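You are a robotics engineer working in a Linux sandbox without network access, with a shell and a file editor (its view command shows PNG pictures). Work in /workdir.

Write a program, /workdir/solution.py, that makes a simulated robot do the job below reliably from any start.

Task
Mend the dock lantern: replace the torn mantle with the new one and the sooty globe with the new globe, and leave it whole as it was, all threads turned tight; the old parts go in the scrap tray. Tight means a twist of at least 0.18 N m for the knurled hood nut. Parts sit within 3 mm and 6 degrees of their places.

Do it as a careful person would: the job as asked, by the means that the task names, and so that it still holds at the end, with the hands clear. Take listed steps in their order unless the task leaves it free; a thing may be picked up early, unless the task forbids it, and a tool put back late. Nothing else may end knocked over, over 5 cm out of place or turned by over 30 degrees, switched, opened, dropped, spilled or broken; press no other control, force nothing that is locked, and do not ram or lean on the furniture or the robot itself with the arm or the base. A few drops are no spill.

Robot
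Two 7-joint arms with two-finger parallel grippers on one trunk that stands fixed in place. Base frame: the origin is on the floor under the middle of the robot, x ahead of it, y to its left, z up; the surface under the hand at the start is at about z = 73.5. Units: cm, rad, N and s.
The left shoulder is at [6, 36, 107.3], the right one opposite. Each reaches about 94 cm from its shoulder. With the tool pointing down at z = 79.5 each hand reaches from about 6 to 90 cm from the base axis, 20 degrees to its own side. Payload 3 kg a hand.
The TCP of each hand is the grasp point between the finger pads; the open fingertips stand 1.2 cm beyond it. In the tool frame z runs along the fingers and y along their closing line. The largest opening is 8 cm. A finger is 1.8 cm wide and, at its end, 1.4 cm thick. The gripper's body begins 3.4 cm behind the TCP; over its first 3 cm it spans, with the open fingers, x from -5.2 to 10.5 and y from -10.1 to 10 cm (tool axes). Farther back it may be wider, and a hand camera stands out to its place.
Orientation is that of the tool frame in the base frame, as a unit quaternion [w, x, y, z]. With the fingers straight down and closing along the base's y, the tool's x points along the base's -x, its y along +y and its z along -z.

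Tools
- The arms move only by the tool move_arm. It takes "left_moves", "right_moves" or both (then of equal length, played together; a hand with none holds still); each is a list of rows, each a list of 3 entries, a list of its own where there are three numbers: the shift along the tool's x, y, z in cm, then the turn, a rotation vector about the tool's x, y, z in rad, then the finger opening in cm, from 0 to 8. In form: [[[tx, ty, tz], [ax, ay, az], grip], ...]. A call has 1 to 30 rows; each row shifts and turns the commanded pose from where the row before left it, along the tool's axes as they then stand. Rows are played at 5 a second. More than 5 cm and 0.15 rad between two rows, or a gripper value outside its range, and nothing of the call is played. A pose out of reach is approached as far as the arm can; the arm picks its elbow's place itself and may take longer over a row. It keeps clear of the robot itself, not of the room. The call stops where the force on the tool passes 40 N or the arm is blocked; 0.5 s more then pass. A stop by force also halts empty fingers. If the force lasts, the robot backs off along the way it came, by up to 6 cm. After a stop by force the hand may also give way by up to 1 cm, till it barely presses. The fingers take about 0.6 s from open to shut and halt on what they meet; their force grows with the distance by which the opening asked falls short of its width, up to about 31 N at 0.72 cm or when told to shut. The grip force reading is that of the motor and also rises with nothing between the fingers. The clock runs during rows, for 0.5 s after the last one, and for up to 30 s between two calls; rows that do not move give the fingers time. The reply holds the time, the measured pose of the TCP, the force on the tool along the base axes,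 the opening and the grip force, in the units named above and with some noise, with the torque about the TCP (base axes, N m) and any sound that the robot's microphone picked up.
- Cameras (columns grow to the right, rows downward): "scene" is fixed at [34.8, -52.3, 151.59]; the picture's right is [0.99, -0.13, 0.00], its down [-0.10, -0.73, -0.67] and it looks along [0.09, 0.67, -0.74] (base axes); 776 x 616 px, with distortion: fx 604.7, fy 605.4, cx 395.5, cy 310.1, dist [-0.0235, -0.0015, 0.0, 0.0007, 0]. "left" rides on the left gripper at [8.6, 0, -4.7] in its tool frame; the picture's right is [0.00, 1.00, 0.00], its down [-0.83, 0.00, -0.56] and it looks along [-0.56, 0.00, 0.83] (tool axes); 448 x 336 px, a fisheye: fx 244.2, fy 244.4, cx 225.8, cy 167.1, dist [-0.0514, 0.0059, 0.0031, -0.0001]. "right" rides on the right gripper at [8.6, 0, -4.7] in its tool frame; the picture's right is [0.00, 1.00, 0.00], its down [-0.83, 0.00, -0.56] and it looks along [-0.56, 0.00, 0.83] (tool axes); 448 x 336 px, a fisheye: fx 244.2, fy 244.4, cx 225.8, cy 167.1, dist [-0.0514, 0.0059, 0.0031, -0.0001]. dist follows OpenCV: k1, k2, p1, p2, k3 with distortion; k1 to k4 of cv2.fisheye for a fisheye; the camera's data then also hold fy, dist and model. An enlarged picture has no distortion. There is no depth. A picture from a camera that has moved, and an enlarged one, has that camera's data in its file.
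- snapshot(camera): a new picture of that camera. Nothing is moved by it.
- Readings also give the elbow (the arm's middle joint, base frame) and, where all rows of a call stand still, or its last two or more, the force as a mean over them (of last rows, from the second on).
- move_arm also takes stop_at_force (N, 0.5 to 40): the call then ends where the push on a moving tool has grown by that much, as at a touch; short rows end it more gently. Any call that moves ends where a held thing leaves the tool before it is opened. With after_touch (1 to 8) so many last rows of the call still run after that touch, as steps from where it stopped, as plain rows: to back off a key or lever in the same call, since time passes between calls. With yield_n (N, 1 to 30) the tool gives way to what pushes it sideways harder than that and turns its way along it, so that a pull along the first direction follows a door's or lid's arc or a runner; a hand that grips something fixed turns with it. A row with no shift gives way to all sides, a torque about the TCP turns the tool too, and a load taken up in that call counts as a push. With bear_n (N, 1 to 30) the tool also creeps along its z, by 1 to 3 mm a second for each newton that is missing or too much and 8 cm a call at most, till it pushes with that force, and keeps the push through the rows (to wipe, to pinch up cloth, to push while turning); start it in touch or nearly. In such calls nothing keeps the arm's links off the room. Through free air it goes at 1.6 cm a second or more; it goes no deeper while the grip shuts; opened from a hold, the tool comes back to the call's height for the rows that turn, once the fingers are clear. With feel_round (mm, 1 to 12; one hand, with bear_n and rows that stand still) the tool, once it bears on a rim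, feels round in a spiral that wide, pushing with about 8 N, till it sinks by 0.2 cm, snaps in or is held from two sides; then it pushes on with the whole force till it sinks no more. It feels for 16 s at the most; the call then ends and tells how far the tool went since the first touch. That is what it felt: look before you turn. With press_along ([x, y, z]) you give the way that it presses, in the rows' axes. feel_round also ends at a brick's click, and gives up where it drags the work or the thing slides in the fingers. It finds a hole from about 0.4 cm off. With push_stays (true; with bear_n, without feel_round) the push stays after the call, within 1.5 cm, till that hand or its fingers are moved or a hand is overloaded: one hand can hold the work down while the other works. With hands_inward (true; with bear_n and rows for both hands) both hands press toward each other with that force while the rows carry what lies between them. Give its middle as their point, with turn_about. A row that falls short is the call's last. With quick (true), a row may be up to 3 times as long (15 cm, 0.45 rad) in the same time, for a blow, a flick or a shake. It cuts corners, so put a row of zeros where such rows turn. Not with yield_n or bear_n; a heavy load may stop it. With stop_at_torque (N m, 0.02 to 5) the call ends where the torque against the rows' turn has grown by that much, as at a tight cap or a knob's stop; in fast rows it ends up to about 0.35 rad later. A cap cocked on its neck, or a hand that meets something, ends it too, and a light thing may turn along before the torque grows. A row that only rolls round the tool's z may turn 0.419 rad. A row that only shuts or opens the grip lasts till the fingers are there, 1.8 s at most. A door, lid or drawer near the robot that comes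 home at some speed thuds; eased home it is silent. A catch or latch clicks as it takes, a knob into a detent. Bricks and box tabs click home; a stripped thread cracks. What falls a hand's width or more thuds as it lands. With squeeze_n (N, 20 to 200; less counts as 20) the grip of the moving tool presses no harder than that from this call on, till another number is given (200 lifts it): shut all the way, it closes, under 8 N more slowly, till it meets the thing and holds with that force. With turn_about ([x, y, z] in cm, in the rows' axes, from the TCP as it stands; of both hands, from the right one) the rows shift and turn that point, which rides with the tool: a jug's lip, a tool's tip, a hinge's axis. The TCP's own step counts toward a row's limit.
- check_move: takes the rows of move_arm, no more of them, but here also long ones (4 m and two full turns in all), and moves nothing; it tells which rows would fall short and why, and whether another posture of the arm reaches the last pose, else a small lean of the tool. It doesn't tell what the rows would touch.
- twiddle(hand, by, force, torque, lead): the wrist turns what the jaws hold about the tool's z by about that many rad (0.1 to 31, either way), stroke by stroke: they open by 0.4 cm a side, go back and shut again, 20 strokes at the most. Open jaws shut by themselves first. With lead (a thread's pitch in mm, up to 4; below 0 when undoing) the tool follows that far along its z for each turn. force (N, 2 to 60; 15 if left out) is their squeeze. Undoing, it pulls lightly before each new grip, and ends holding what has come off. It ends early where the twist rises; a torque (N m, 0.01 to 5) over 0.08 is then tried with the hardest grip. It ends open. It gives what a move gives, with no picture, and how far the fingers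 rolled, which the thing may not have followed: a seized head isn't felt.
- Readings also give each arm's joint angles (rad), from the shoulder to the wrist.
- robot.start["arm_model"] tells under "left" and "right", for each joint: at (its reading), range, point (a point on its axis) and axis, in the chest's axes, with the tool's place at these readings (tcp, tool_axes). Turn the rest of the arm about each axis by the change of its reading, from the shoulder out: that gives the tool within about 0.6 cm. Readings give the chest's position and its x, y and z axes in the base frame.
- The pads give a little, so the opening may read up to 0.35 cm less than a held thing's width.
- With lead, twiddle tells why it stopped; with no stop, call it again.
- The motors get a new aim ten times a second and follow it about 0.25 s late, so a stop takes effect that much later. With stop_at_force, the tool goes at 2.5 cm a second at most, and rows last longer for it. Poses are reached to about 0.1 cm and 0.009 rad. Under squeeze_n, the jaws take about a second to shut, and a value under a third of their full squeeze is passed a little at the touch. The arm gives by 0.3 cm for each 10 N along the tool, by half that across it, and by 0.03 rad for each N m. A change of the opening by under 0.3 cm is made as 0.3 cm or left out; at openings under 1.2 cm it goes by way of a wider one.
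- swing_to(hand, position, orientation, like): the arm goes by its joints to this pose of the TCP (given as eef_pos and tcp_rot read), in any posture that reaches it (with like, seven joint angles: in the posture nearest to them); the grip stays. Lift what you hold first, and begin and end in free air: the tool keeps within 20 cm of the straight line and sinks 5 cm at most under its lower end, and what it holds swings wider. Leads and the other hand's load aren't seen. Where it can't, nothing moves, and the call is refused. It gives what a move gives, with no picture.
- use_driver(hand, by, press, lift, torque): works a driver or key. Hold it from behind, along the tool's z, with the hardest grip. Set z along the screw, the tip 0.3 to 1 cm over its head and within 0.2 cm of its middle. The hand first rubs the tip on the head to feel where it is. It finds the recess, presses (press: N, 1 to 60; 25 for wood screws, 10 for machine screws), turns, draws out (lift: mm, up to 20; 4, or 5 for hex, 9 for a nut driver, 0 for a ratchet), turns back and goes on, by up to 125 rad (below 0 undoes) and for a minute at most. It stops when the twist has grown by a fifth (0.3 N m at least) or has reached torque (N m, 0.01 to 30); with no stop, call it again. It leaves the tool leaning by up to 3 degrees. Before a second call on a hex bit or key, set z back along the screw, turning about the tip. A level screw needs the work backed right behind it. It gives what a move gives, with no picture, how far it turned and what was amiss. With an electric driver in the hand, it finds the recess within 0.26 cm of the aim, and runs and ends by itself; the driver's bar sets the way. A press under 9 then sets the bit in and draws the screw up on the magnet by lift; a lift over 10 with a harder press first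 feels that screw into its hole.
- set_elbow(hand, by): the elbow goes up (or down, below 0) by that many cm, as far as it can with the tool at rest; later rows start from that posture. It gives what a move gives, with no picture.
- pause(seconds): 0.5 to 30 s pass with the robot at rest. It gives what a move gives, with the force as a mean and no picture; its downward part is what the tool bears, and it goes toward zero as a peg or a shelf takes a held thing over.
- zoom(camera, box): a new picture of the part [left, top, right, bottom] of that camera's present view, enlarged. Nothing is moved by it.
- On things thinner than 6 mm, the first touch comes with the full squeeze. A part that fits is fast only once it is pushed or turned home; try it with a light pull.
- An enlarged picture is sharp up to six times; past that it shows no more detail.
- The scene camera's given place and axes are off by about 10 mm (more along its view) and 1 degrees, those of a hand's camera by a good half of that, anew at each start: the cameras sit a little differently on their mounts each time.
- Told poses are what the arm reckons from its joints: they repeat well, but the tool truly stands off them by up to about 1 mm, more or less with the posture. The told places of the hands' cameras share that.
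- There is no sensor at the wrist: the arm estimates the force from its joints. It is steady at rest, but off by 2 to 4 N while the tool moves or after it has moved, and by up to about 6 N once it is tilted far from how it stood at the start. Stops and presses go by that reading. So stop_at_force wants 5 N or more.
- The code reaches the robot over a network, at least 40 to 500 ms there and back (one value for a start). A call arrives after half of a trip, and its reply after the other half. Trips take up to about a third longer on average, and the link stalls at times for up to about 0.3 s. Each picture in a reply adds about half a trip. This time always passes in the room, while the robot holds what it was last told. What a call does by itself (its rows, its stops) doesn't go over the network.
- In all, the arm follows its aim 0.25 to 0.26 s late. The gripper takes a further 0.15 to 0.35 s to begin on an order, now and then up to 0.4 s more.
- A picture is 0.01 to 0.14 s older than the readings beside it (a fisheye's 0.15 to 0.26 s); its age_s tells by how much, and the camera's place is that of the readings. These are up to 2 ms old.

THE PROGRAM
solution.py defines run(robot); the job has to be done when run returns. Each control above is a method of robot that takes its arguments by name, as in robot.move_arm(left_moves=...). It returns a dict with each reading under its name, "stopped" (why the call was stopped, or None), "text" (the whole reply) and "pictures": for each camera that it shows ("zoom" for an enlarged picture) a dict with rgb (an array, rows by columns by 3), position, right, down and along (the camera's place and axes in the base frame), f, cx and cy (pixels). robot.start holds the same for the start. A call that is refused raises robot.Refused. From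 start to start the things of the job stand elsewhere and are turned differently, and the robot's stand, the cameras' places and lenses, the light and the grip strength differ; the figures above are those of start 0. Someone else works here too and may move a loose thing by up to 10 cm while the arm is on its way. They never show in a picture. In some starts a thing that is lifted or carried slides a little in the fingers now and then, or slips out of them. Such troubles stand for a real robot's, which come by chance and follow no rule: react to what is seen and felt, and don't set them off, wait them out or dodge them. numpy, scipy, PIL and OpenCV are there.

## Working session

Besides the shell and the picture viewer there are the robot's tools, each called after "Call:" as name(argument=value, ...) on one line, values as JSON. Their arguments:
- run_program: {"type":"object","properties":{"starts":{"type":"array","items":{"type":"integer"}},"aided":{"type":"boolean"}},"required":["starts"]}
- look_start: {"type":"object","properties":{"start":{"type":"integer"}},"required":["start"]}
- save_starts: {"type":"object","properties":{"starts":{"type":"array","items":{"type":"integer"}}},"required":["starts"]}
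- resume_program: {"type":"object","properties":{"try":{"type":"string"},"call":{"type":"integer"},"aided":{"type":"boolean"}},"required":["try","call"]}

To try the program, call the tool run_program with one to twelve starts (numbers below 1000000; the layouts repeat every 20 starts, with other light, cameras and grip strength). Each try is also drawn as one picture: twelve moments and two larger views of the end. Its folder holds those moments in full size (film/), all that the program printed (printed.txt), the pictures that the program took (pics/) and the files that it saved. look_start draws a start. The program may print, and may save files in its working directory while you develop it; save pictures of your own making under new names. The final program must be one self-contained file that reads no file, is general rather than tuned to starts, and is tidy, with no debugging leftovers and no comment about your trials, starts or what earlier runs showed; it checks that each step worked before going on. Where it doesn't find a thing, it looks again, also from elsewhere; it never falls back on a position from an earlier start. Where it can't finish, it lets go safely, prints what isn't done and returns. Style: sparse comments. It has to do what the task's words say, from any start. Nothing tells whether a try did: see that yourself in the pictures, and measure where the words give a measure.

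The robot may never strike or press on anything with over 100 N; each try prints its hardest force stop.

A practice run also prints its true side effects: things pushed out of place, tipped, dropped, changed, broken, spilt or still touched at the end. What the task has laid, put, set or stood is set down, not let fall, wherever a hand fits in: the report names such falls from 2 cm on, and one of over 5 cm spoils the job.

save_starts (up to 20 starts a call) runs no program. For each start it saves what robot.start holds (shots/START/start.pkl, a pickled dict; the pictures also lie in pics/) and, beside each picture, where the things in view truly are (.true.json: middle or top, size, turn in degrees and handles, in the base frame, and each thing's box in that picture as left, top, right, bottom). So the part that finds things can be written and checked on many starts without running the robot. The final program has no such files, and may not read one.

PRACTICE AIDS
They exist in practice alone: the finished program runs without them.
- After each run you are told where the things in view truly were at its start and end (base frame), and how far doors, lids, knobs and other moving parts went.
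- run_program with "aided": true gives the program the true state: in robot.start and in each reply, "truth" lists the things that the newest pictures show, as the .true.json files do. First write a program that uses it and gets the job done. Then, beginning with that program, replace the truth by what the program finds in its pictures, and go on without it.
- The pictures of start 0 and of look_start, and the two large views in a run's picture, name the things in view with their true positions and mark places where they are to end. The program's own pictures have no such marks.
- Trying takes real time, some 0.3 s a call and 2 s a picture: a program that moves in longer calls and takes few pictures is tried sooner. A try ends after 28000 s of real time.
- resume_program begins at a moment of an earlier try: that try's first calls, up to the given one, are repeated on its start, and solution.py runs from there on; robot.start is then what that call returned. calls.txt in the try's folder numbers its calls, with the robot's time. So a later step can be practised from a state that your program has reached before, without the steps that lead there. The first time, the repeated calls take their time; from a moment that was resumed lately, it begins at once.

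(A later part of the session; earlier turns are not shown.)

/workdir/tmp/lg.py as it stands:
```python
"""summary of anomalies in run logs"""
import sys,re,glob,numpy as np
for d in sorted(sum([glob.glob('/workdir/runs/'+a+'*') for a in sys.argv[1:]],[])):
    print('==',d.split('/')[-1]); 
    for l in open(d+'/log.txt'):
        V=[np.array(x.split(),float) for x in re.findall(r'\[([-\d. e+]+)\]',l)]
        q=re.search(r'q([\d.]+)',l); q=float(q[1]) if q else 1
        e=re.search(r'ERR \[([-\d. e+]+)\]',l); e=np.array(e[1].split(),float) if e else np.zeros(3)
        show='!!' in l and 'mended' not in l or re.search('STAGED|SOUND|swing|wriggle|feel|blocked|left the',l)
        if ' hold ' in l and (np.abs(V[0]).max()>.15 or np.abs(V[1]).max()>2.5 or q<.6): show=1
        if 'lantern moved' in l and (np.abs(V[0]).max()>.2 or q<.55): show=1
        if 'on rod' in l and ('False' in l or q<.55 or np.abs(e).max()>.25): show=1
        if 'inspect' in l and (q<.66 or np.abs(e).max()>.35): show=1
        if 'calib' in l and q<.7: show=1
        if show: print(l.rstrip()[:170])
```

Call:
run_program(starts=[122,123,124,128,130,139])

```text
start 122: the program ran to its end; ended at 925 s after 499 calls; force stops 0; side effects: none; picture: runs/032_start122/film.png
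truly, at the start (base frame, cm): dock lantern middle [41.0, 4.5, 84.7], turned -86.0 degrees; new mantle middle [41.7, 27.5, 77.2], turned 12.0 degrees; new globe middle [45.4, 35.1, 78.4], turned 62.0 degrees; lantern hood middle [41.0, 4.4, 92.5], turned -86.0 degrees; knurled hood nut middle [41.0, 4.4, 95.7], turned -86.0 degrees; sooty globe middle [41.0, 4.4, 87.2], turned -86.0 degrees; dock scrap top [46.3, -18.8, 73.9], turned -99.0 degrees; scrap tray middle [46.3, -18.8, 75.0], turned -99.0 degrees; lantern leaflet middle [75.7, 18.9, 86.8], turned -88.0 degrees
truly, at the end (base frame, cm): dock lantern middle [40.9, 4.7, 84.7], turned -86.0 degrees; new mantle middle [40.8, 4.7, 86.0], turned -9.0 degrees; new globe middle [40.9, 4.6, 87.2], turned 91.0 degrees; lantern hood middle [40.9, 4.7, 92.5], turned -142.0 degrees; knurled hood nut middle [40.9, 4.6, 95.7], turned 77.0 degrees; torn mantle middle [46.6, -14.9, 76.7], turned -23.0 degrees; sooty globe middle [45.4, -22.8, 77.9], turned -117.0 degrees; dock scrap top [46.3, -18.8, 73.9], turned -99.0 degrees; lantern spares board middle [46.8, 32.6, 74.9], turned -116.0 degrees
925 The lantern is mended.

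start 123: the program ran to its end; ended at 806 s after 472 calls; force stops 0; side effects: none; picture: runs/032_start123/film.png
truly, at the start (base frame, cm): dock lantern middle [54.0, 11.5, 84.7], turned -90.0 degrees; new mantle middle [44.1, 27.3, 75.0], turned 100.0 degrees; new globe middle [52.6, 41.0, 78.4], turned -139.0 degrees; lantern hood middle [54.0, 11.5, 92.5], turned -90.0 degrees; knurled hood nut middle [54.0, 11.5, 95.7], turned -90.0 degrees; sooty globe middle [54.0, 11.5, 87.2], turned -90.0 degrees; dock scrap top [52.9, -14.8, 73.9], turned -79.0 degrees; lantern spares board middle [56.2, 36.4, 74.9], turned -78.0 degrees; scrap tray middle [52.9, -14.8, 75.0], turned -79.0 degrees
truly, at the end (base frame, cm): dock lantern middle [54.1, 11.6, 84.7], turned -87.0 degrees; new mantle middle [54.1, 11.6, 86.0], turned 119.0 degrees; new globe middle [54.0, 11.5, 87.2], turned -157.0 degrees; lantern hood middle [54.1, 11.5, 92.5], turned -114.0 degrees; knurled hood nut middle [54.1, 11.6, 95.7], turned -167.0 degrees; torn mantle middle [51.8, -10.6, 76.7], turned 41.0 degrees; sooty globe middle [53.7, -18.9, 77.9], turned -30.0 degrees; dock scrap top [53.0, -14.8, 73.9], turned -79.0 degrees; lantern spares board middle [56.1, 36.4, 74.9], turned -78.0 degrees
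806 The lantern is mended.

start 124: the program ran to its end; ended at 795 s after 479 calls; force stops 0; side effects: none; picture: runs/032_start124/film.png
truly, at the start (base frame, cm): dock lantern middle [49.6, 4.2, 84.7], turned -83.0 degrees; new mantle middle [62.6, 26.5, 77.2], turned 35.0 degrees; new globe middle [52.6, 34.4, 78.4], turned 53.0 degrees; lantern hood middle [49.6, 4.2, 92.5], turned -83.0 degrees; knurled hood nut middle [49.6, 4.2, 95.7], turned -83.0 degrees; sooty globe middle [49.6, 4.2, 87.2], turned -83.0 degrees; dock scrap top [60.3, -22.0, 73.9], turned -63.0 degrees; lantern spares board middle [58.0, 34.8, 74.9], turned -98.0 degrees; scrap tray middle [60.3, -22.0, 75.0], turned -63.0 degrees
truly, at the end (base frame, cm): dock lantern middle [49.6, 4.6, 84.7], turned -90.0 degrees; new mantle middle [49.6, 4.6, 86.0], turned 27.0 degrees; new globe middle [49.6, 4.5, 87.2], turned 5.0 degrees; lantern hood middle [49.7, 4.5, 92.5], turned -121.0 degrees; knurled hood nut middle [49.6, 4.5, 95.7], turned 27.0 degrees; torn mantle middle [57.9, -18.1, 76.7], turned 85.0 degrees; sooty globe middle [61.8, -25.8, 77.9], turned -133.0 degrees; dock scrap top [60.3, -22.0, 73.9], turned -63.0 degrees
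795 The lantern is mended.

start 128: the program ran to its end; ended at 795 s after 477 calls; force stops 0; side effects: none; picture: runs/032_start128/film.png
truly, at the start (base frame, cm): dock lantern middle [56.8, 5.1, 84.7], turned -97.0 degrees; new mantle middle [57.7, 27.1, 77.2], turned -72.0 degrees; new globe middle [66.3, 43.4, 78.4], turned 7.0 degrees; lantern hood middle [56.8, 5.0, 92.5], turned -97.0 degrees; knurled hood nut middle [56.8, 5.0, 95.7], turned -97.0 degrees; sooty globe middle [56.8, 5.0, 87.2], turned -97.0 degrees; dock scrap top [64.9, -22.1, 73.9], turned -120.0 degrees; lantern spares board middle [63.2, 33.9, 74.9], turned -108.0 degrees; scrap tray middle [64.9, -22.1, 75.0], turned -120.0 degrees
truly, at the end (base frame, cm): dock lantern middle [56.6, 5.3, 84.7], turned -86.0 degrees; new mantle middle [56.5, 5.2, 86.0], turned -103.0 degrees; new globe middle [56.5, 5.2, 87.2], turned -4.0 degrees; lantern hood middle [56.6, 5.2, 92.5], turned 69.0 degrees; knurled hood nut middle [56.6, 5.2, 95.7], turned -38.0 degrees; torn mantle middle [66.9, -18.6, 76.7], turned -166.0 degrees; sooty globe middle [62.8, -25.8, 77.9], turned -174.0 degrees; dock scrap top [64.9, -22.1, 73.9], turned -120.0 degrees
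794 The lantern is mended.

start 130: the program ran to its end; ended at 833 s after 460 calls; force stops 0; side effects: none; picture: runs/032_start130/film.png
truly, at the start (base frame, cm): dock lantern middle [39.5, -2.4, 84.7], turned -113.0 degrees; new mantle middle [52.0, 14.2, 77.2], turned 81.0 degrees; new globe middle [51.5, 22.6, 78.4], turned -171.0 degrees; lantern hood middle [39.5, -2.5, 92.5], turned -113.0 degrees; knurled hood nut middle [39.5, -2.5, 95.7], turned -113.0 degrees; sooty globe middle [39.5, -2.5, 87.2], turned -113.0 degrees; dock scrap top [53.9, -39.2, 73.9], turned -97.0 degrees; lantern spares board middle [54.7, 17.5, 74.9], turned -86.0 degrees; scrap tray middle [53.9, -39.2, 75.0], turned -97.0 degrees
truly, at the end (base frame, cm): dock lantern middle [39.5, -2.2, 84.7], turned -114.0 degrees; new mantle middle [39.4, -2.3, 86.0], turned 59.0 degrees; new globe middle [39.4, -2.2, 87.2], turned 158.0 degrees; lantern hood middle [39.5, -2.3, 92.5], turned -41.0 degrees; knurled hood nut middle [39.5, -2.3, 95.7], turned 162.0 degrees; torn mantle middle [54.6, -35.2, 76.7], turned -102.0 degrees; sooty globe middle [53.4, -43.6, 77.9], turned -115.0 degrees; dock scrap top [53.9, -39.2, 73.9], turned -97.0 degrees; scrap tray middle [53.9, -39.2, 75.0], turned -97.0 degrees
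833 The lantern is mended.

start 139: the program ran to its end; ended at 939 s after 538 calls; force stops 0; side effects: none; picture: runs/032_start139/film.png
truly, at the start (base frame, cm): dock lantern middle [45.4, -6.7, 84.7], turned -100.0 degrees; new mantle middle [60.9, 11.2, 77.2], turned 88.0 degrees; new globe middle [52.7, 27.3, 78.2], turned -13.0 degrees; lantern hood middle [45.4, -6.7, 92.5], turned -100.0 degrees; knurled hood nut middle [45.4, -6.7, 95.7], turned -100.0 degrees; sooty globe middle [45.4, -6.7, 87.2], turned -100.0 degrees; dock scrap top [50.6, -31.6, 73.9], turned -94.0 degrees; lantern spares board middle [56.8, 18.0, 74.9], turned -87.0 degrees; scrap tray middle [50.6, -31.6, 75.0], turned -94.0 degrees
truly, at the end (base frame, cm): dock lantern middle [45.4, -6.5, 84.7], turned -101.0 degrees; new mantle middle [45.4, -6.5, 86.0], turned 70.0 degrees; new globe middle [45.4, -6.5, 87.2], turned -26.0 degrees; lantern hood middle [45.4, -6.5, 92.5], turned -82.0 degrees; knurled hood nut middle [45.4, -6.5, 95.7], turned 35.0 degrees; torn mantle middle [50.5, -27.1, 76.7], turned -105.0 degrees; sooty globe middle [50.0, -35.7, 77.9], turned -139.0 degrees; dock scrap top [50.6, -31.6, 73.9], turned -94.0 degrees; scrap tray middle [50.6, -31.6, 75.0], turned -94.0 degrees
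239 Trying again, as the right arm was stopped: stopped in row 10 (right hand): the held thing left the tool; the commanded pose is now the measured one.
939 The lantern is mended.
```

```bash
cd /workdir && python tmp/lg.py 032 2>&1 | tail -60; ls runs/032_start128; cat runs/032_start128/printed.txt | tail -30; cat dev.py dev2.py
```

```text
== 032_start122
 258.5 #108 v20   hold hood nut w 2.64 d [-0.09  0.   -0.24] [ 0.03  0.29 -0.  ] q0.80  0.3
 267.5 #114 v21   inspect hood nut [ 65.89 -12.33  74.61] tilt 0.0 q0.63
 918.5 #497 v71   lantern moved [-0.13  0.2   0.  ] [0.52 0.52 0.35] q0.52
== 032_start123
 393.5 #210 v41     swing_to  [ 56.41  23.45 117.52]  None
 413.0 #223 v44   hold new mantle w 1.99 d [-0.04  0.05 -0.34] [ 0.27  0.38 -0.  ] q0.64  99.3
== 032_start124
 525.4 #305 v58     move_arm wriggle [49.55  4.16 95.65]  None
 789.7 #477 v71   lantern moved [0.01 0.43 0.  ] [0.56 0.56 0.38] q0.56
== 032_start128
 227.7 #120 v24   lantern moved [ 0.22 -0.08  0.  ] [0.71 0.71 0.6 ] q0.71
 518.8 #305 v58   hold burner head w 2.92 d [ 0.18 -0.01 -0.04] [ 0.03  0.55 -0.  ] q0.91  0.5
 788.7 #475 v73   lantern moved [-0.46  0.07  0.  ] [0.61 0.61 0.31] q0.61
== 032_start130
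 826.8 #458 v71   lantern moved [-0.11  0.11  0.  ] [0.54 0.54 0.35] q0.54
== 032_start139
 239.4 #105 v19    SOUND heard: thud
 239.4 #105 v19     move_arm  [ 68.53 -32.2   99.12]  stopped in row 10 (right hand): the held thing left the tool; the commanded pose is now the measured one
 239.4 #105 v19 !! Trying again, as the right arm was stopped: stopped in row 10 (right hand): the held thing left the tool; the commanded pose is now the measured one.
 607.1 #332 v66   inspect hood nut [ 62.37 -28.34  74.61] tilt 179.6 q0.65
 643.1 #352 v70   inspect hood nut [ 68.34 -36.4   74.81] tilt 88.3 q0.58
 668.1 #368 v73   hold hood nut w 2.68 d [ 0.01 -0.01 -0.02] [-0.04 -2.68 -0.  ] q0.70  93.6
calls.txt
film
film.png
log.txt
pics
printed.txt
solution.py
start.pkl
state040.pkl
state117.pkl
state141.pkl
state168.pkl
state198.pkl
state227.pkl
state253.pkl
state288.pkl
state319.pkl
state353.pkl
v000.pkl
v001.pkl
v002.pkl
v003.pkl
v004.pkl
v005.pkl
v006.pkl
v007.pkl
v008.pkl
v009.pkl
v010.pkl
v011.pkl
v012.pkl
v013.pkl
v014.pkl
v015.pkl
v016.pkl
v017.pkl
v018.pkl
v019.pkl
v020.pkl
v021.pkl
v022.pkl
v023.pkl
v024.pkl
v025.pkl
v026.pkl
v027.pkl
v028.pkl
v029.pkl
v030.pkl
v031.pkl
v032.pkl
v033.pkl
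v034.pkl
v035.pkl
v036.pkl
v037.pkl
v038.pkl
v039.pkl
v040.pkl
v041.pkl
v042.pkl
v043.pkl
v044.pkl
v045.pkl
v046.pkl
v047.pkl
v048.pkl
v049.pkl
v050.pkl
v051.pkl
v052.pkl
v053.pkl
v054.pkl
v055.pkl
v056.pkl
v057.pkl
v058.pkl
v059.pkl
v060.pkl
v061.pkl
v062.pkl
v063.pkl
v064.pkl
v065.pkl
v066.pkl
v067.pkl
v068.pkl
v069.pkl
v070.pkl
v071.pkl
v072.pkl
v073.pkl
v074.pkl
794 The lantern is mended.


# ---- DEV ----
import pickle as _pk, time as _time
from PIL import Image as _Im
np.set_printoptions(precision=2, suppress=True, linewidth=200)
TRUTH = {}
_look, _call, _count = Arm.look, Arm.call, [0, 0]
def _call2(self, control, **a):
    r = _call(self, control, **a)
    _count[1] += 1
    for t in r.get('truth') or []: TRUTH[t['name']] = t
    return r
def _look2(self, point=None, size=None):
    v = _look(self, point, size)
    v.n = _count[0]; _count[0] += 1
    _pk.dump(dict(picture=v.picture, tool=v.tool, width=self.width, side=self.side, mount=self.mount, told=self.told_mount, truth=dict(TRUTH), point=point, size=size, clock=self.state['clock'], call=_count[1]), open('v%03d.pkl' % v.n, 'wb'))
    return v
Arm.look, Arm.call = _look2, _call2

NAMES={'hood nut':'knurled hood nut','hood':'lantern hood','spares board':'lantern spares board','leaflet':'lantern leaflet','lantern':'dock lantern'}
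JOB=[None]
def _err(t,T=None):
    T=t.pose if T is None else T
    tr=TRUTH.get(NAMES.get(t.name,t.name))
    if T is None: return 'None'
    m=apply(T,t.shape.middle) if isinstance(t.shape,Turned) else T[:3,3]
    s='%s tilt %.1f'%(m,tilt(T))
    if tr: s+=' ERR %s (true tilt %s)'%(m-tr['centre'],tr.get('tilt'))
    return s
_LOG=open('log.txt','w'); _print=print
def log(*a): _print('%6.1f #%d v%d'%(JOB[0].right.state['clock'],_count[1],_count[0]-1),*a,flush=True,file=_LOG)
def print(*a,**k):
    log('!!',*a); _print('%.0f'%JOB[0].right.state['clock'],*[str(x)[:200] for x in a],flush=True)
def _wrap(cls,name,after=None,before=None):
    f=getattr(cls,name); static=isinstance(cls.__dict__[name],staticmethod)
    def g(self,*a,**k):
        if cls is Job: JOB[0]=self
        b=before(self,*a,**k) if before else None
        r=f(*a,**k) if static else f(self,*a,**k)
        if after: after(self,r,b,*a,**k)
        return r
    g.__name__=name
    setattr(cls,name,g)
_fit=fit; Q=[]
def fit(*a,**k):
    r=_fit(*a,**k); Q.append(r[1]); return r
def _q():
    s='q%.2f'%max(Q or [0]); Q.clear(); return s
def _clr(*a,**k): Q.clear()
def _hd(T): return 'hd %.0f lean %.0f'%(np.degrees(np.arctan2(T[1,0],T[0,0])),180-tilt(T))
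def _st(s):
    st=dict(s.robot.start); st['pictures']={k:{a:b for a,b in p.items() if a!='rgb'} for k,p in st['pictures'].items()}
    _pk.dump(st,open('start.pkl','wb'))
_wrap(Job,'survey',lambda s,r,b:[log(t.name,_err(t)) for t in s.things[:4]],_st)
_wrap(Job,'calibrate',lambda s,r,b,a:log('calib',a.side,a.mount[:3,3]-a.told_mount[:3,3],_err(s.lantern),_q()),_clr)
_wrap(Job,'measure_lantern',lambda s,r,b,a,h=None:log('  lantern moved',s.lantern.pose[:3,3]-b[:3,3],np.array(Q[-4:]),_q()),lambda s,*a:(Q.clear(),s.lantern.pose)[1])
_wrap(Job,'measure_tray',lambda s,r,b,*a:log('  tray',_err(s.tray),_q()),_clr)
_wrap(Job,'inspect',lambda s,r,b,a,p,g:log('  inspect',p.name,'None' if r is None else _err(p,r),_q()),_clr)
_wrap(Job,'find',None,lambda s,a,p,pl:log(' find',p.name,np.array(pl)))
_wrap(Job,'close_on',lambda s,r,b,a,p:log(' closed',p.name,a.width,a.state[a.side+'_finger_force'],_hd(a.tool),a.joints))
def _ch(s,r,b,a,p):
    D=inverse(b)@p.hold
    log('  hold',p.name,'w',a.width,'d',apply(D,p.shape.middle)-p.shape.middle,np.degrees(rotvec(D[:3,:3])),_q(),_err(p,a.tool@p.hold).split('tilt',1)[1])
_wrap(Job,'check_hold',_ch,lambda s,a,p:(Q.clear(),p.hold)[1])
_wrap(Job,'let_go',lambda s,r,b,a,p:log(' let go',p.name,_err(p),_hd(a.tool),a.joints))
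_wrap(Job,'look_on_rod',lambda s,r,b,a,p,l:log(' on rod',p.name,p in s.stack,_err(p),np.array(Q),_q()),_clr)
def _tw(s,r,b,a,step,*p,**k):
    x=''
    if TRUTH and (step>0 or 0):
        a.call('snapshot',camera=a.side) if r[1] or step<0.2 else 0
        n,l=TRUTH['knurled hood nut'],TRUTH['dock lantern']; x=(n['centre'],(n['yaw']-l['yaw'])%360,l['yaw']) if r[1] or step<0.2 else ''
    log('   twist %.2f'%step,'%.2f'%r[0],r[1],a.tool[:3,3],a.state[a.side+'_contact_force'],a.state[a.side+'_torque'],a.state[a.side+'_finger_force'],x)
_wrap(Job,'twist',_tw)
def _mv(s,a,p,put,done):
    log('MOVE',p.name,put.__name__)
    step=[i for i,x in enumerate(s.steps()) if len(x)>4 and x[3] is p and x[4]==put][0]
    _pk.dump(dict(step=step,poses={t.name:(t.pose,getattr(t,'last_seen',None)) for t in s.things},stack=[p.name for p in s.stack],arms={a.side:(a.mount,a.told_mount) for a in (s.left,s.right)}),open('state%03d.pkl'%_count[1],'wb'))
_wrap(Job,'move',None,_mv)
def _cl(s,r,b,c,**k):
    for l in r['text'].split('\n'):
        if 'sound' in l or 'hear' in l or 'microphone' in l: log('   SOUND',l)
    if c in('twiddle','swing_to') or k.get('press_along') or (r['stopped'] and not k.get('stop_at_force') and not k.get('stop_at_torque')): log('   ',c,'feel' if k.get('feel_round') else 'wriggle' if k.get('press_along') else '',s.tool[:3,3],r.get('fingers rolled',''),r['stopped'])
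    elif r['stopped'] and not k.get('stop_at_torque'): log('    touch',s.tool[:3,3],r[s.side+'_contact_force'],r['stopped'][28:70])
_wrap(Arm,'call',_cl)
_wrap(Job,'work',None,lambda s,st:0)
```

View /workdir/runs/032_start128/film.png

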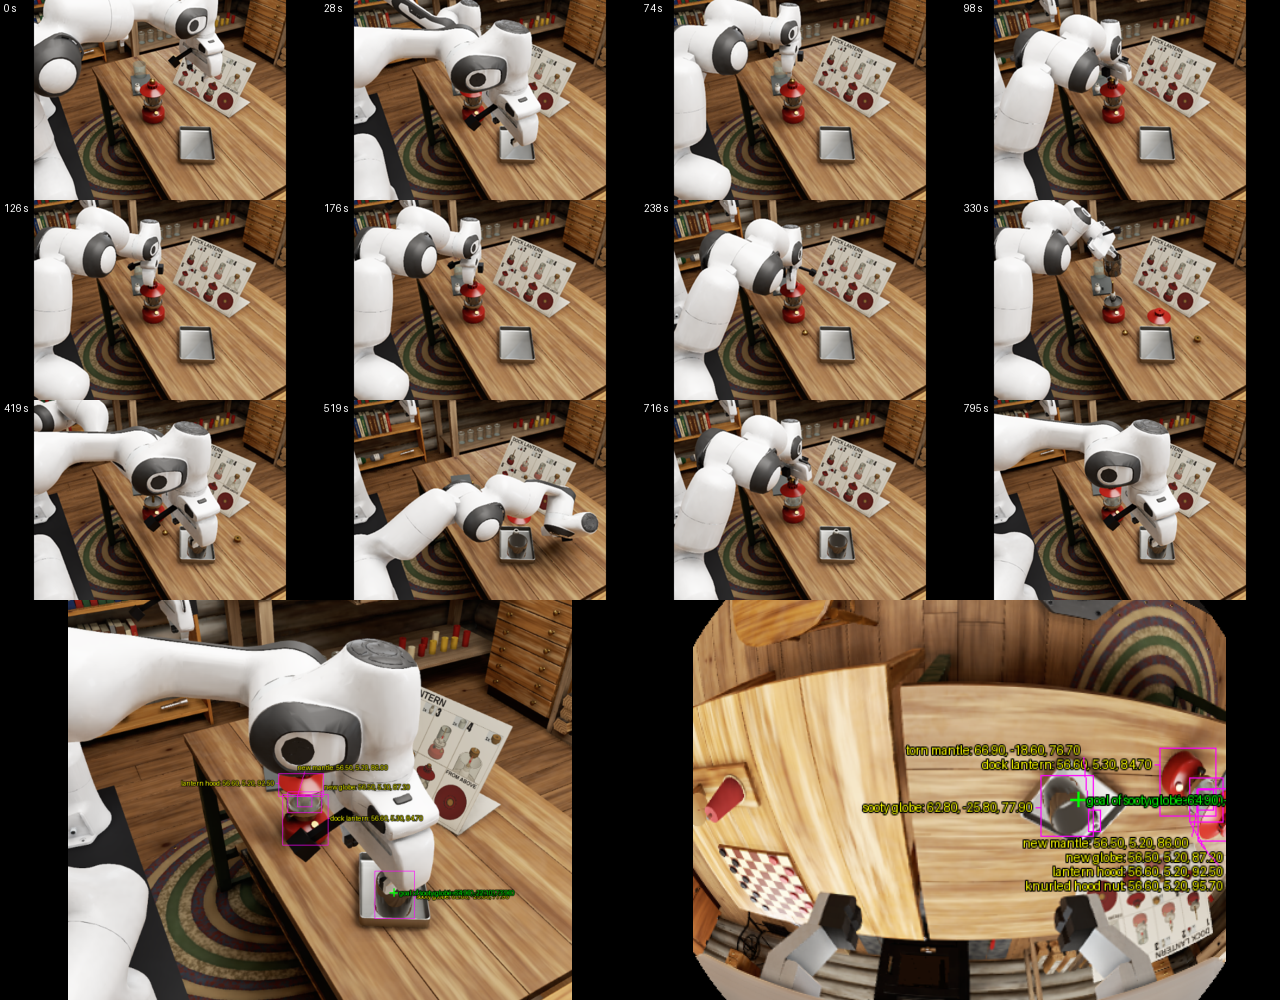

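```bash
cd /workdir && for s in 122 123 124 128 130 139; do echo == $s; grep -E "twist" runs/032_start$s/log.txt | tail -9; tail -4 runs/032_start$s/log.txt; done; cat src/y_things.py
```

```text
== 122
 844.4 #447 v70    twist 0.42 4.18 False [41.05  4.62 96.37] [1.5, -1.4, 10.3] [-0.18, 0.39, -0.1] 34.3 
 858.2 #455 v70    twist 0.42 4.18 False [41.05  4.64 96.23] [0.0, -6.4, 13.0] [-0.19, 0.45, -0.17] 33.5 
 870.5 #463 v70    twist 0.42 0.96 True [40.97  4.6  96.18] [0.3, -0.2, -0.3] [-0.23, 0.32, -0.22] 34.0 
 880.8 #471 v70    twist 0.10 0.02 True [41.07  4.66 96.26] [-0.1, -0.5, 0.0] [-0.21, 0.1, -0.03] 33.6 
 884.8 #473 v70    twist 0.06 0.53 False [41.18  4.71 95.86] [-3.3, -7.5, 16.1] [0.19, 0.12, 0.52] 33.9 
 894.9 #481 v70    twist 0.10 0.03 True [40.94  4.73 96.26] [-0.1, -2.6, 0.2] [0.22, 0.26, -0.1] 33.7 
 899.0 #483 v70    twist 0.06 0.54 False [41.11  4.73 95.86] [2.2, -6.0, 21.7] [-0.25, 0.45, 0.46] 33.8 
 909.3 #491 v70    twist 0.10 0.03 True [40.92  4.71 96.23] [0.1, 0.3, -1.6] [-0.19, 0.12, -0.27] 33.8 
 913.3 #493 v70    twist 0.06 0.54 False [41.14  4.73 95.88] [0.7, -5.5, 18.6] [-0.25, 0.19, 0.49] 34.2 
 915.1 #494 v70  let go hood nut [41.23  4.71 95.45] tilt 0.9 hd 2 lean 0 [ 0.32  0.14  0.55  2.23 -0.1   0.79 -2.25]
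 918.5 #497 v71   lantern moved [-0.13  0.2   0.  ] [0.52 0.52 0.35] q0.52
 918.5 #498 v72  on rod hood nut True [40.86  4.78 95.71] tilt 0.0 [0.75 0.75 0.09] q0.75
 925.3 #499 v72 !! The lantern is mended.
== 123
 732.7 #425 v75    twist 0.42 4.18 False [54.16 11.51 96.42] [1.8, -0.5, 11.8] [-0.35, 0.04, -0.14] 40.2 
 744.9 #431 v75    twist 0.42 4.17 False [54.14 11.51 96.38] [-0.1, 1.0, 9.1] [-0.25, 0.0, -0.12] 40.0 
 756.3 #438 v75    twist 0.42 2.93 True [54.15 11.52 96.3 ] [-0.3, -1.9, 1.8] [-0.08, 0.06, -0.01] 39.8 
 766.7 #445 v75    twist 0.10 0.36 True [54.18 11.5  96.3 ] [1.1, -1.1, 0.9] [-0.31, 0.03, -0.06] 40.4 
 770.4 #447 v75    twist 0.06 0.55 False [54.39 11.39 95.91] [1.4, -5.3, 17.9] [-0.46, 0.23, 0.29] 40.0 
 779.5 #455 v75    twist 0.10 0.03 True [54.16 11.53 96.3 ] [-0.9, 0.4, 1.2] [-0.31, -0.05, -0.22] 40.1 
 783.3 #457 v75    twist 0.06 0.54 False [54.34 11.52 95.94] [1.6, -3.3, 19.2] [-0.77, 0.27, 0.39] 40.4 
 791.3 #464 v75    twist 0.10 0.01 True [54.07 11.49 96.27] [0.9, 1.0, 2.0] [-0.22, 0.19, -0.21] 39.8 
 795.0 #466 v75    twist 0.06 0.54 False [54.26 11.54 95.91] [5.2, 0.3, 17.1] [-0.55, 0.4, 0.35] 39.6 
 797.0 #467 v75  let go hood nut [54.39 11.53 95.51] tilt 1.5 hd -2 lean 1 [ 0.26  0.59  0.63  1.66 -0.4   1.02 -2.09]
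 799.9 #470 v76   lantern moved [ 0.04 -0.03  0.  ] [0.58 0.58 0.37] q0.58
 799.9 #471 v77  on rod hood nut True [54.12 11.46 95.8 ] tilt 0.0 [0.69 0.68 0.21] q0.69
 806.0 #472 v77 !! The lantern is mended.
== 124
 721.8 #430 v70    twist 0.42 4.18 False [49.72  4.16 96.34] [-2.3, -2.9, 12.7] [-0.02, 0.35, 0.14] 36.9 
 735.0 #437 v70    twist 0.42 4.18 False [49.73  4.13 96.27] [-0.4, -0.1, 11.4] [-0.15, 0.12, -0.04] 37.5 
 745.9 #444 v70    twist 0.42 1.49 True [49.69  4.17 96.23] [-1.3, -0.1, -0.2] [-0.03, 0.05, 0.01] 37.1 
 755.8 #452 v70    twist 0.10 0.30 True [49.7   4.18 96.24] [-0.3, 0.4, 0.5] [-0.01, 0.02, 0.18] 36.5 
 759.5 #454 v70    twist 0.06 0.53 False [49.84  4.13 95.88] [-2.5, -3.8, 20.1] [-0.16, 0.32, 0.75] 37.0 
 768.4 #461 v70    twist 0.10 0.30 True [49.73  4.24 95.9 ] [0.4, 0.1, 0.2] [0.12, 0.1, -0.1] 37.3 
 772.1 #463 v70    twist 0.06 0.54 False [49.77  4.41 95.86] [-3.1, -1.4, 18.4] [-0.26, 0.46, 0.86] 36.5 
 781.5 #471 v70    twist 0.10 0.21 True [49.6   4.38 95.97] [-1.7, 1.4, 0.1] [-0.17, 0.14, 0.24] 36.9 
 785.2 #473 v70    twist 0.06 0.55 False [50.    4.44 95.87] [4.6, -0.1, 18.6] [-0.62, 0.32, 0.12] 36.9 
 786.6 #474 v70  let go hood nut [50.1   4.4  95.47] tilt 1.6 hd -16 lean 1 [ 0.2   0.32  0.58  2.01 -0.25  0.86 -1.95]
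 789.7 #477 v71   lantern moved [0.01 0.43 0.  ] [0.56 0.56 0.38] q0.56
 789.7 #478 v72  on rod hood nut True [49.67  4.56 95.69] tilt 0.0 [0.69 0.51 0.19] q0.69
 795.4 #479 v72 !! The lantern is mended.
== 128
 723.9 #432 v72    twist 0.42 4.18 True [57.01  5.13 96.14] [-3.0, 0.0, -0.5] [-0.07, 0.03, 0.27] 38.2 
 733.5 #437 v72    twist 0.10 0.99 False [56.97  5.18 96.28] [-1.2, -0.1, 11.3] [0.0, 0.33, 0.08] 38.2 
 744.2 #443 v72    twist 0.42 3.89 True [56.93  5.15 96.18] [-3.8, -2.9, 0.5] [-0.1, 0.16, 0.14] 38.5 
 753.6 #449 v72    twist 0.10 0.05 True [57.    5.11 96.01] [-2.0, 0.3, -0.7] [-0.16, 0.04, 0.13] 38.0 
 757.4 #451 v72    twist 0.06 0.55 False [57.46  4.94 95.84] [5.4, -6.0, 19.7] [-0.54, 0.22, 0.17] 38.2 
 767.1 #459 v72    twist 0.10 0.23 True [57.11  5.11 96.2 ] [-1.1, -0.9, -1.2] [-0.13, 0.01, -0.12] 38.2 
 770.9 #461 v72    twist 0.06 0.54 False [57.45  4.83 95.86] [-1.9, -11.2, 20.2] [-0.35, 0.16, 0.3] 38.1 
 780.0 #469 v72    twist 0.10 0.09 True [57.04  5.06 95.98] [-1.2, -1.3, -1.2] [-0.23, 0.14, 0.04] 38.2 
 783.7 #471 v72    twist 0.06 0.55 False [57.38  5.07 95.85] [3.3, -6.6, 21.3] [-0.3, 0.41, 0.17] 37.8 
 785.7 #472 v72  let go hood nut [57.49  5.05 95.37] tilt 2.0 hd -12 lean 1 [ 0.19  0.5   0.56  1.75 -0.33  0.96 -2.05]
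 788.7 #475 v73   lantern moved [-0.46  0.07  0.  ] [0.61 0.61 0.31] q0.61
 788.7 #476 v74  on rod hood nut True [56.52  5.19 95.65] tilt 0.0 [0.68 0.13 0.32] q0.68
 794.5 #477 v74 !! The lantern is mended.
== 130
 755.4 #412 v70    twist 0.42 4.17 False [39.54 -2.39 96.32] [-3.7, -1.7, 9.4] [-0.51, -0.17, 0.19] 31.7 
 768.4 #418 v70    twist 0.42 4.18 False [39.57 -2.38 96.29] [-4.8, -2.4, 12.8] [-0.14, -0.35, 0.04] 32.2 
 782.0 #425 v70    twist 0.42 3.49 True [39.66 -2.36 96.18] [-1.4, 0.7, 0.7] [-0.05, -0.28, -0.02] 32.0 
 792.7 #433 v70    twist 0.10 0.07 True [39.61 -2.37 96.21] [-1.5, -0.2, 0.6] [-0.18, -0.16, -0.07] 31.8 
 796.5 #435 v70    twist 0.06 0.53 False [39.68 -2.32 95.83] [-3.8, -3.5, 18.9] [-0.22, -0.07, 0.39] 32.1 
 805.8 #443 v70    twist 0.10 0.02 True [39.49 -2.29 96.19] [-1.8, -0.2, 0.7] [0.05, -0.15, -0.06] 32.0 
 809.6 #445 v70    twist 0.06 0.54 False [39.7  -2.3  95.82] [1.5, -3.0, 16.3] [-0.3, 0.02, 0.37] 32.3 
 818.0 #452 v70    twist 0.10 0.03 True [39.56 -2.25 96.21] [-1.6, -0.3, 0.5] [0.0, -0.1, -0.03] 31.9 
 821.9 #454 v70    twist 0.06 0.54 False [39.76 -2.31 95.84] [-1.7, -3.9, 20.2] [-0.18, -0.23, 0.48] 32.2 
 823.5 #455 v70  let go hood nut [39.83 -2.34 95.42] tilt 1.3 hd -3 lean 0 [ 0.53 -0.05  0.26  2.44  0.01  0.74 -2.32]
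 826.8 #458 v71   lantern moved [-0.11  0.11  0.  ] [0.54 0.54 0.35] q0.54
 826.8 #459 v72  on rod hood nut True [39.44 -2.28 95.73] tilt 0.0 [0.76 0.76 0.08] q0.76
 833.1 #460 v72 !! The lantern is mended.
== 139
 860.5 #487 v80    twist 0.42 4.18 False [45.52 -6.77 96.32] [-0.5, -1.3, 10.7] [0.1, -0.11, -0.3] 30.9 
 873.0 #494 v80    twist 0.42 4.18 False [45.51 -6.74 96.24] [-3.1, -1.8, 11.5] [-0.17, 0.05, -0.39] 31.0 
 886.6 #502 v80    twist 0.42 2.41 True [45.51 -6.78 96.22] [1.7, 1.0, 0.9] [-0.13, 0.11, -0.1] 31.1 
 897.0 #510 v80    twist 0.10 0.05 True [45.5  -6.74 96.17] [0.3, 1.7, -0.1] [0.07, -0.02, -0.34] 30.9 
 900.9 #512 v80    twist 0.06 0.54 False [45.63 -6.76 95.79] [-1.5, -3.6, 17.8] [-0.21, 0.08, 0.15] 31.5 
 910.2 #520 v80    twist 0.10 0.03 True [45.51 -6.73 96.16] [1.1, 0.4, 0.5] [0.04, -0.21, -0.25] 31.4 
 914.1 #522 v80    twist 0.06 0.53 False [45.62 -6.66 95.79] [-0.9, -2.8, 20.3] [-0.19, 0.16, 0.21] 31.7 
 923.5 #530 v80    twist 0.10 0.02 True [45.5  -6.63 96.17] [1.5, 0.4, 0.6] [0.21, -0.23, -0.19] 31.4 
 927.3 #532 v80    twist 0.06 0.54 False [45.72 -6.72 95.79] [1.7, -3.9, 20.7] [-0.49, 0.18, 0.37] 32.0 
 929.4 #533 v80  let go hood nut [45.73 -6.73 95.32] tilt 1.5 hd -10 lean 1 [ 0.37 -0.    0.27  2.39 -0.01  0.74 -2.31]
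 932.5 #536 v81   lantern moved [-0.05  0.18 -0.  ] [0.57 0.57 0.38] q0.57
 932.5 #537 v82  on rod hood nut True [45.41 -6.57 95.71] tilt 0.0 [0.76 0.18 0.15] q0.76
 938.7 #538 v82 !! The lantern is mended.


# ---- the things ----

class Thing:
    """Something on the table: its shape, a mark in pictures that helps to find it, and its pose once found."""

    def __init__(self, name, shape, mark=None):
        self.name, self.shape, self.mark = name, shape, mark
        self.pose = self.hold = None

    @property
    def middle(self):
        return apply(self.pose, self.shape.middle)

    def points(self):
        return apply(self.pose, self.shape.surface())

    def guesses(self, place):
        return [pose([*place[:2], TABLE], spin(np.radians(a) * UP))
                for a in (range(-125, -54, 5) if self.shape is LEAFLET else range(0, 180, 8))]


class Part(Thing):
    """A part that goes on the lantern's rod; while it is held, `hold` is its pose in the tool's frame.

    seat: height of its foot on the lantern; entry: how far over the seat its close fit begins; spot: where in its
    own frame the TCP takes it; leans: the hand's leans that clear the rod; widths: gripped and open; slants: the
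    tilts in which it can come to rest."""

    def __init__(self, name, shape, mark, seat, entry, spot, leans, widths, slants, squeeze=200):
        super().__init__(name, shape, mark)
        self.seat, self.entry, self.spot, self.leans = seat, entry, np.array(spot, float), leans
        self.width, self.open_width = widths
        self.slants, self.squeeze = slants, squeeze
        self.span = 2.6 * shape.radius + 3
        self.last_seen = None

    @property
    def opening(self):
        return self.open_width + 0.8 * (self.pose is not None and tilt(self.pose) > UPSET)

    def resting(self, place, floor, slant=0.0, bearing=0.0):
        R = spin(bearing * UP) @ spin([0, np.radians(slant), 0])
        return pose([*(place - R @ self.shape.middle)[:2], floor + self.shape.resting(R[:, 2])], R)

    def settled(self, T):
        """Where the part comes to rest on the table when let go at T."""
        slant = min(self.slants, key=lambda rest: abs(rest - tilt(T)))
        return self.resting(apply(T, self.shape.middle), TABLE, slant, np.arctan2(T[1, 2], T[0, 2]))

    def stances(self, hold):
        """The tilts, most upright first, from which the part settles when let go, with the hand off the table."""
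        tipping = np.degrees(np.arctan2(max(r for r, h in self.shape.outlines[0] if h == 0), self.shape.middle[2]))
        slants = sorted({min(180, rest + share * tipping) for rest in self.slants for share in (0, 0.2, 0.35, 0.5)})
        spheres = np.vstack([HAND, [(x, y, 1.2, 0.3) for x in (-0.95, 0.95) for y in (-2.8, 2.8)]])
        return [s for slant in slants for s in {slant, -slant % 360}
                if (apply(self.resting(UP, 0, s) @ inverse(hold), spheres[:, :3])[:, 2] - spheres[:, 3]).min() > -0.3]

    def grasps(self, floor):
        """Tool poses that take the part, and for each a bonus for how well it serves to stand the part up."""
        T, sides = self.pose, (1, -1) if self.spot[1] else (1,)
        if tilt(T) < UPSET:
            kinds = [(lean, -0.05 * i) for i, lean in enumerate(self.leans)]
            if T[2, 3] < floor + 4:
                kinds += [(lean, -1.5) for lean in (0, 22, 44) if abs(lean - self.leans[0]) > 10]
            options = [T @ pose(spin(np.radians(h) * UP) @ (self.spot * [1, side, 1]), aim(h, lean))
                       for lean, _ in kinds for side in sides for h in range(0, 360, 10)]
            return options, np.repeat([bonus for _, bonus in kinds], len(options) // len(kinds))
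        options, bonus, body = [], [], cKDTree(self.points())
        step = 20 if tilt(T) > 160 else 90 if self.shape.height < self.width else 180
        for turn, lean in grid(range(0, 360, step), (60, 53, 47, 35, 15, 0, -12, -20, -27)):
            R = aim(np.degrees(np.arctan2(T[1, 2], T[0, 2])) + turn, lean)
            reach = self.shape.middle[2] if turn % 180 == 90 else min(self.spot[2], self.shape.height - 0.5)
            for side in sides:
                G = pose(apply(T, reach * UP) + side * self.spot[1] * R[:, 1], R)
                G = raised(G, max(0, floor + 0.15 - apply(G, [(x, 0, 1.2) for x in (-0.95, 0.95)])[:, 2].min()))
                stances = self.stances(self.held(G))
                if stances and (body.query(apply(G, HAND[:, :3]))[0] > HAND[:, 3] - 0.2).all():
                    options.append(G)
                    bonus.append(-0.025 * min(stances[0], 360 - stances[0]))
        return options, np.array(bonus)

    def held(self, tool):
        """The part's pose in the frame of a tool that closes on it; unless the fingers have it by its ends, its y
        lies along their closing line."""
        hold = inverse(tool) @ self.pose
        axis = hold[:3, 2]
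        if abs(axis[1]) > 0.7:
            return hold
        if not self.spot[1]:
            hold[1, 3] -= apply(hold, self.spot[2] * UP)[1]
        across = unit(np.cross([0, 1, 0], axis))
        return pose(hold[:3, 3], np.c_[across, np.cross(axis, across), axis])

    def held_well(self):
        """Whether the hand leans to the part as it has to for putting it on the rod."""
        lean = np.degrees(np.arctan2(self.hold[0, 2], -self.hold[2, 2]))
        return min(self.leans) - 5 < lean < max(self.leans) + 5

    def guesses(self, place, floor=TABLE + 0.4, step=30):
        return [self.resting(place, floor, slant, np.radians(bearing)) for slant in self.slants
                for bearing in range(0, 360, 360 if slant % 180 == 0 else 60 if slant < 20 else step)]

    def recognise(self, view, guess, floor):
        """The part's pose in a close view, near a guessed one, and how well it fits."""
        def tried(guesses, keep):
            starts = search(view, self.shape, guesses, 2.2, 0.1 + 0.03 * self.shape.radius, keep)
            return [fit([view], self.shape, T, [1, 1, 0.5, 0.1, 0.1, 0], 0.25) for T in starts]

        fits = tried([guess], 1)
        T, good = best_of(fits)
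        if good < 0.8 or tilt(T) > UPSET:
            T, good = best_of(fits + tried(self.guesses(apply(guess, self.shape.middle), floor, 15), 8))
        if T is None:
            return T, good
        if 180 in self.slants and abs(tilt(T) - 90) > 70:
            flipped = tried([self.resting(apply(T, self.shape.middle), floor, 180 * (tilt(T) < 90))], 2)
            T, good = max([(T, good), *flipped], key=lambda f: evidence(view, self.shape, f[0]))
        middle, fits = apply(T, self.shape.middle), [(T, good)]
        if tilt(T) < 20:
            level = self.resting(middle, floor)
            for start, slack, favour in ((level, 0.03, 0.06), (pose(middle - self.shape.middle), 0.5, 0.03)):
                other, better = fit([view], self.shape, start, [1, 1, slack, 0, 0, 0], 0.25)
                fits.append((other, better + favour))
        elif abs(tilt(T) - 90) < 20:
            lying = min(self.slants, key=lambda slant: abs(slant - 90))
            fits += tried([self.resting(middle, floor, lying, np.arctan2(-T[1, 2], -T[0, 2]))], 1)
        return best_of(fits)


def mantle(name, mark):
    return Part(name, MANTLE, mark, 9.7, 6.0, (-0.2, 0, 5.9), (52, 47, 60), (2.1, 3.8), (0, 99), squeeze=20)


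def globe(name):
    return Part(name, GLOBE, None, 9.7, 1.1, (-0.18, 3.93, 7.5), (45, 50), (0.4, 1.7), (0, 10, 90))


def sight(view, shape, guesses, reach, mark=None, spacing=0.0, keep=6):
    """Likely poses of a shape in a wide view, with their quality, best first."""
    tolerance = 0.2 + 0.055 * shape.radius
    turns = [0, 0, 0.2] if isinstance(shape, Panels) else [0.15 * (len(guesses) > 1)] * 2 + [0]
    starts = search(view, shape, guesses, reach, tolerance, keep, mark, spacing)
    return sorted((fit([view], shape, T, [3, 3, 0.7, *turns], 1.5 * tolerance) for T in starts), key=lambda f: -f[1])
```

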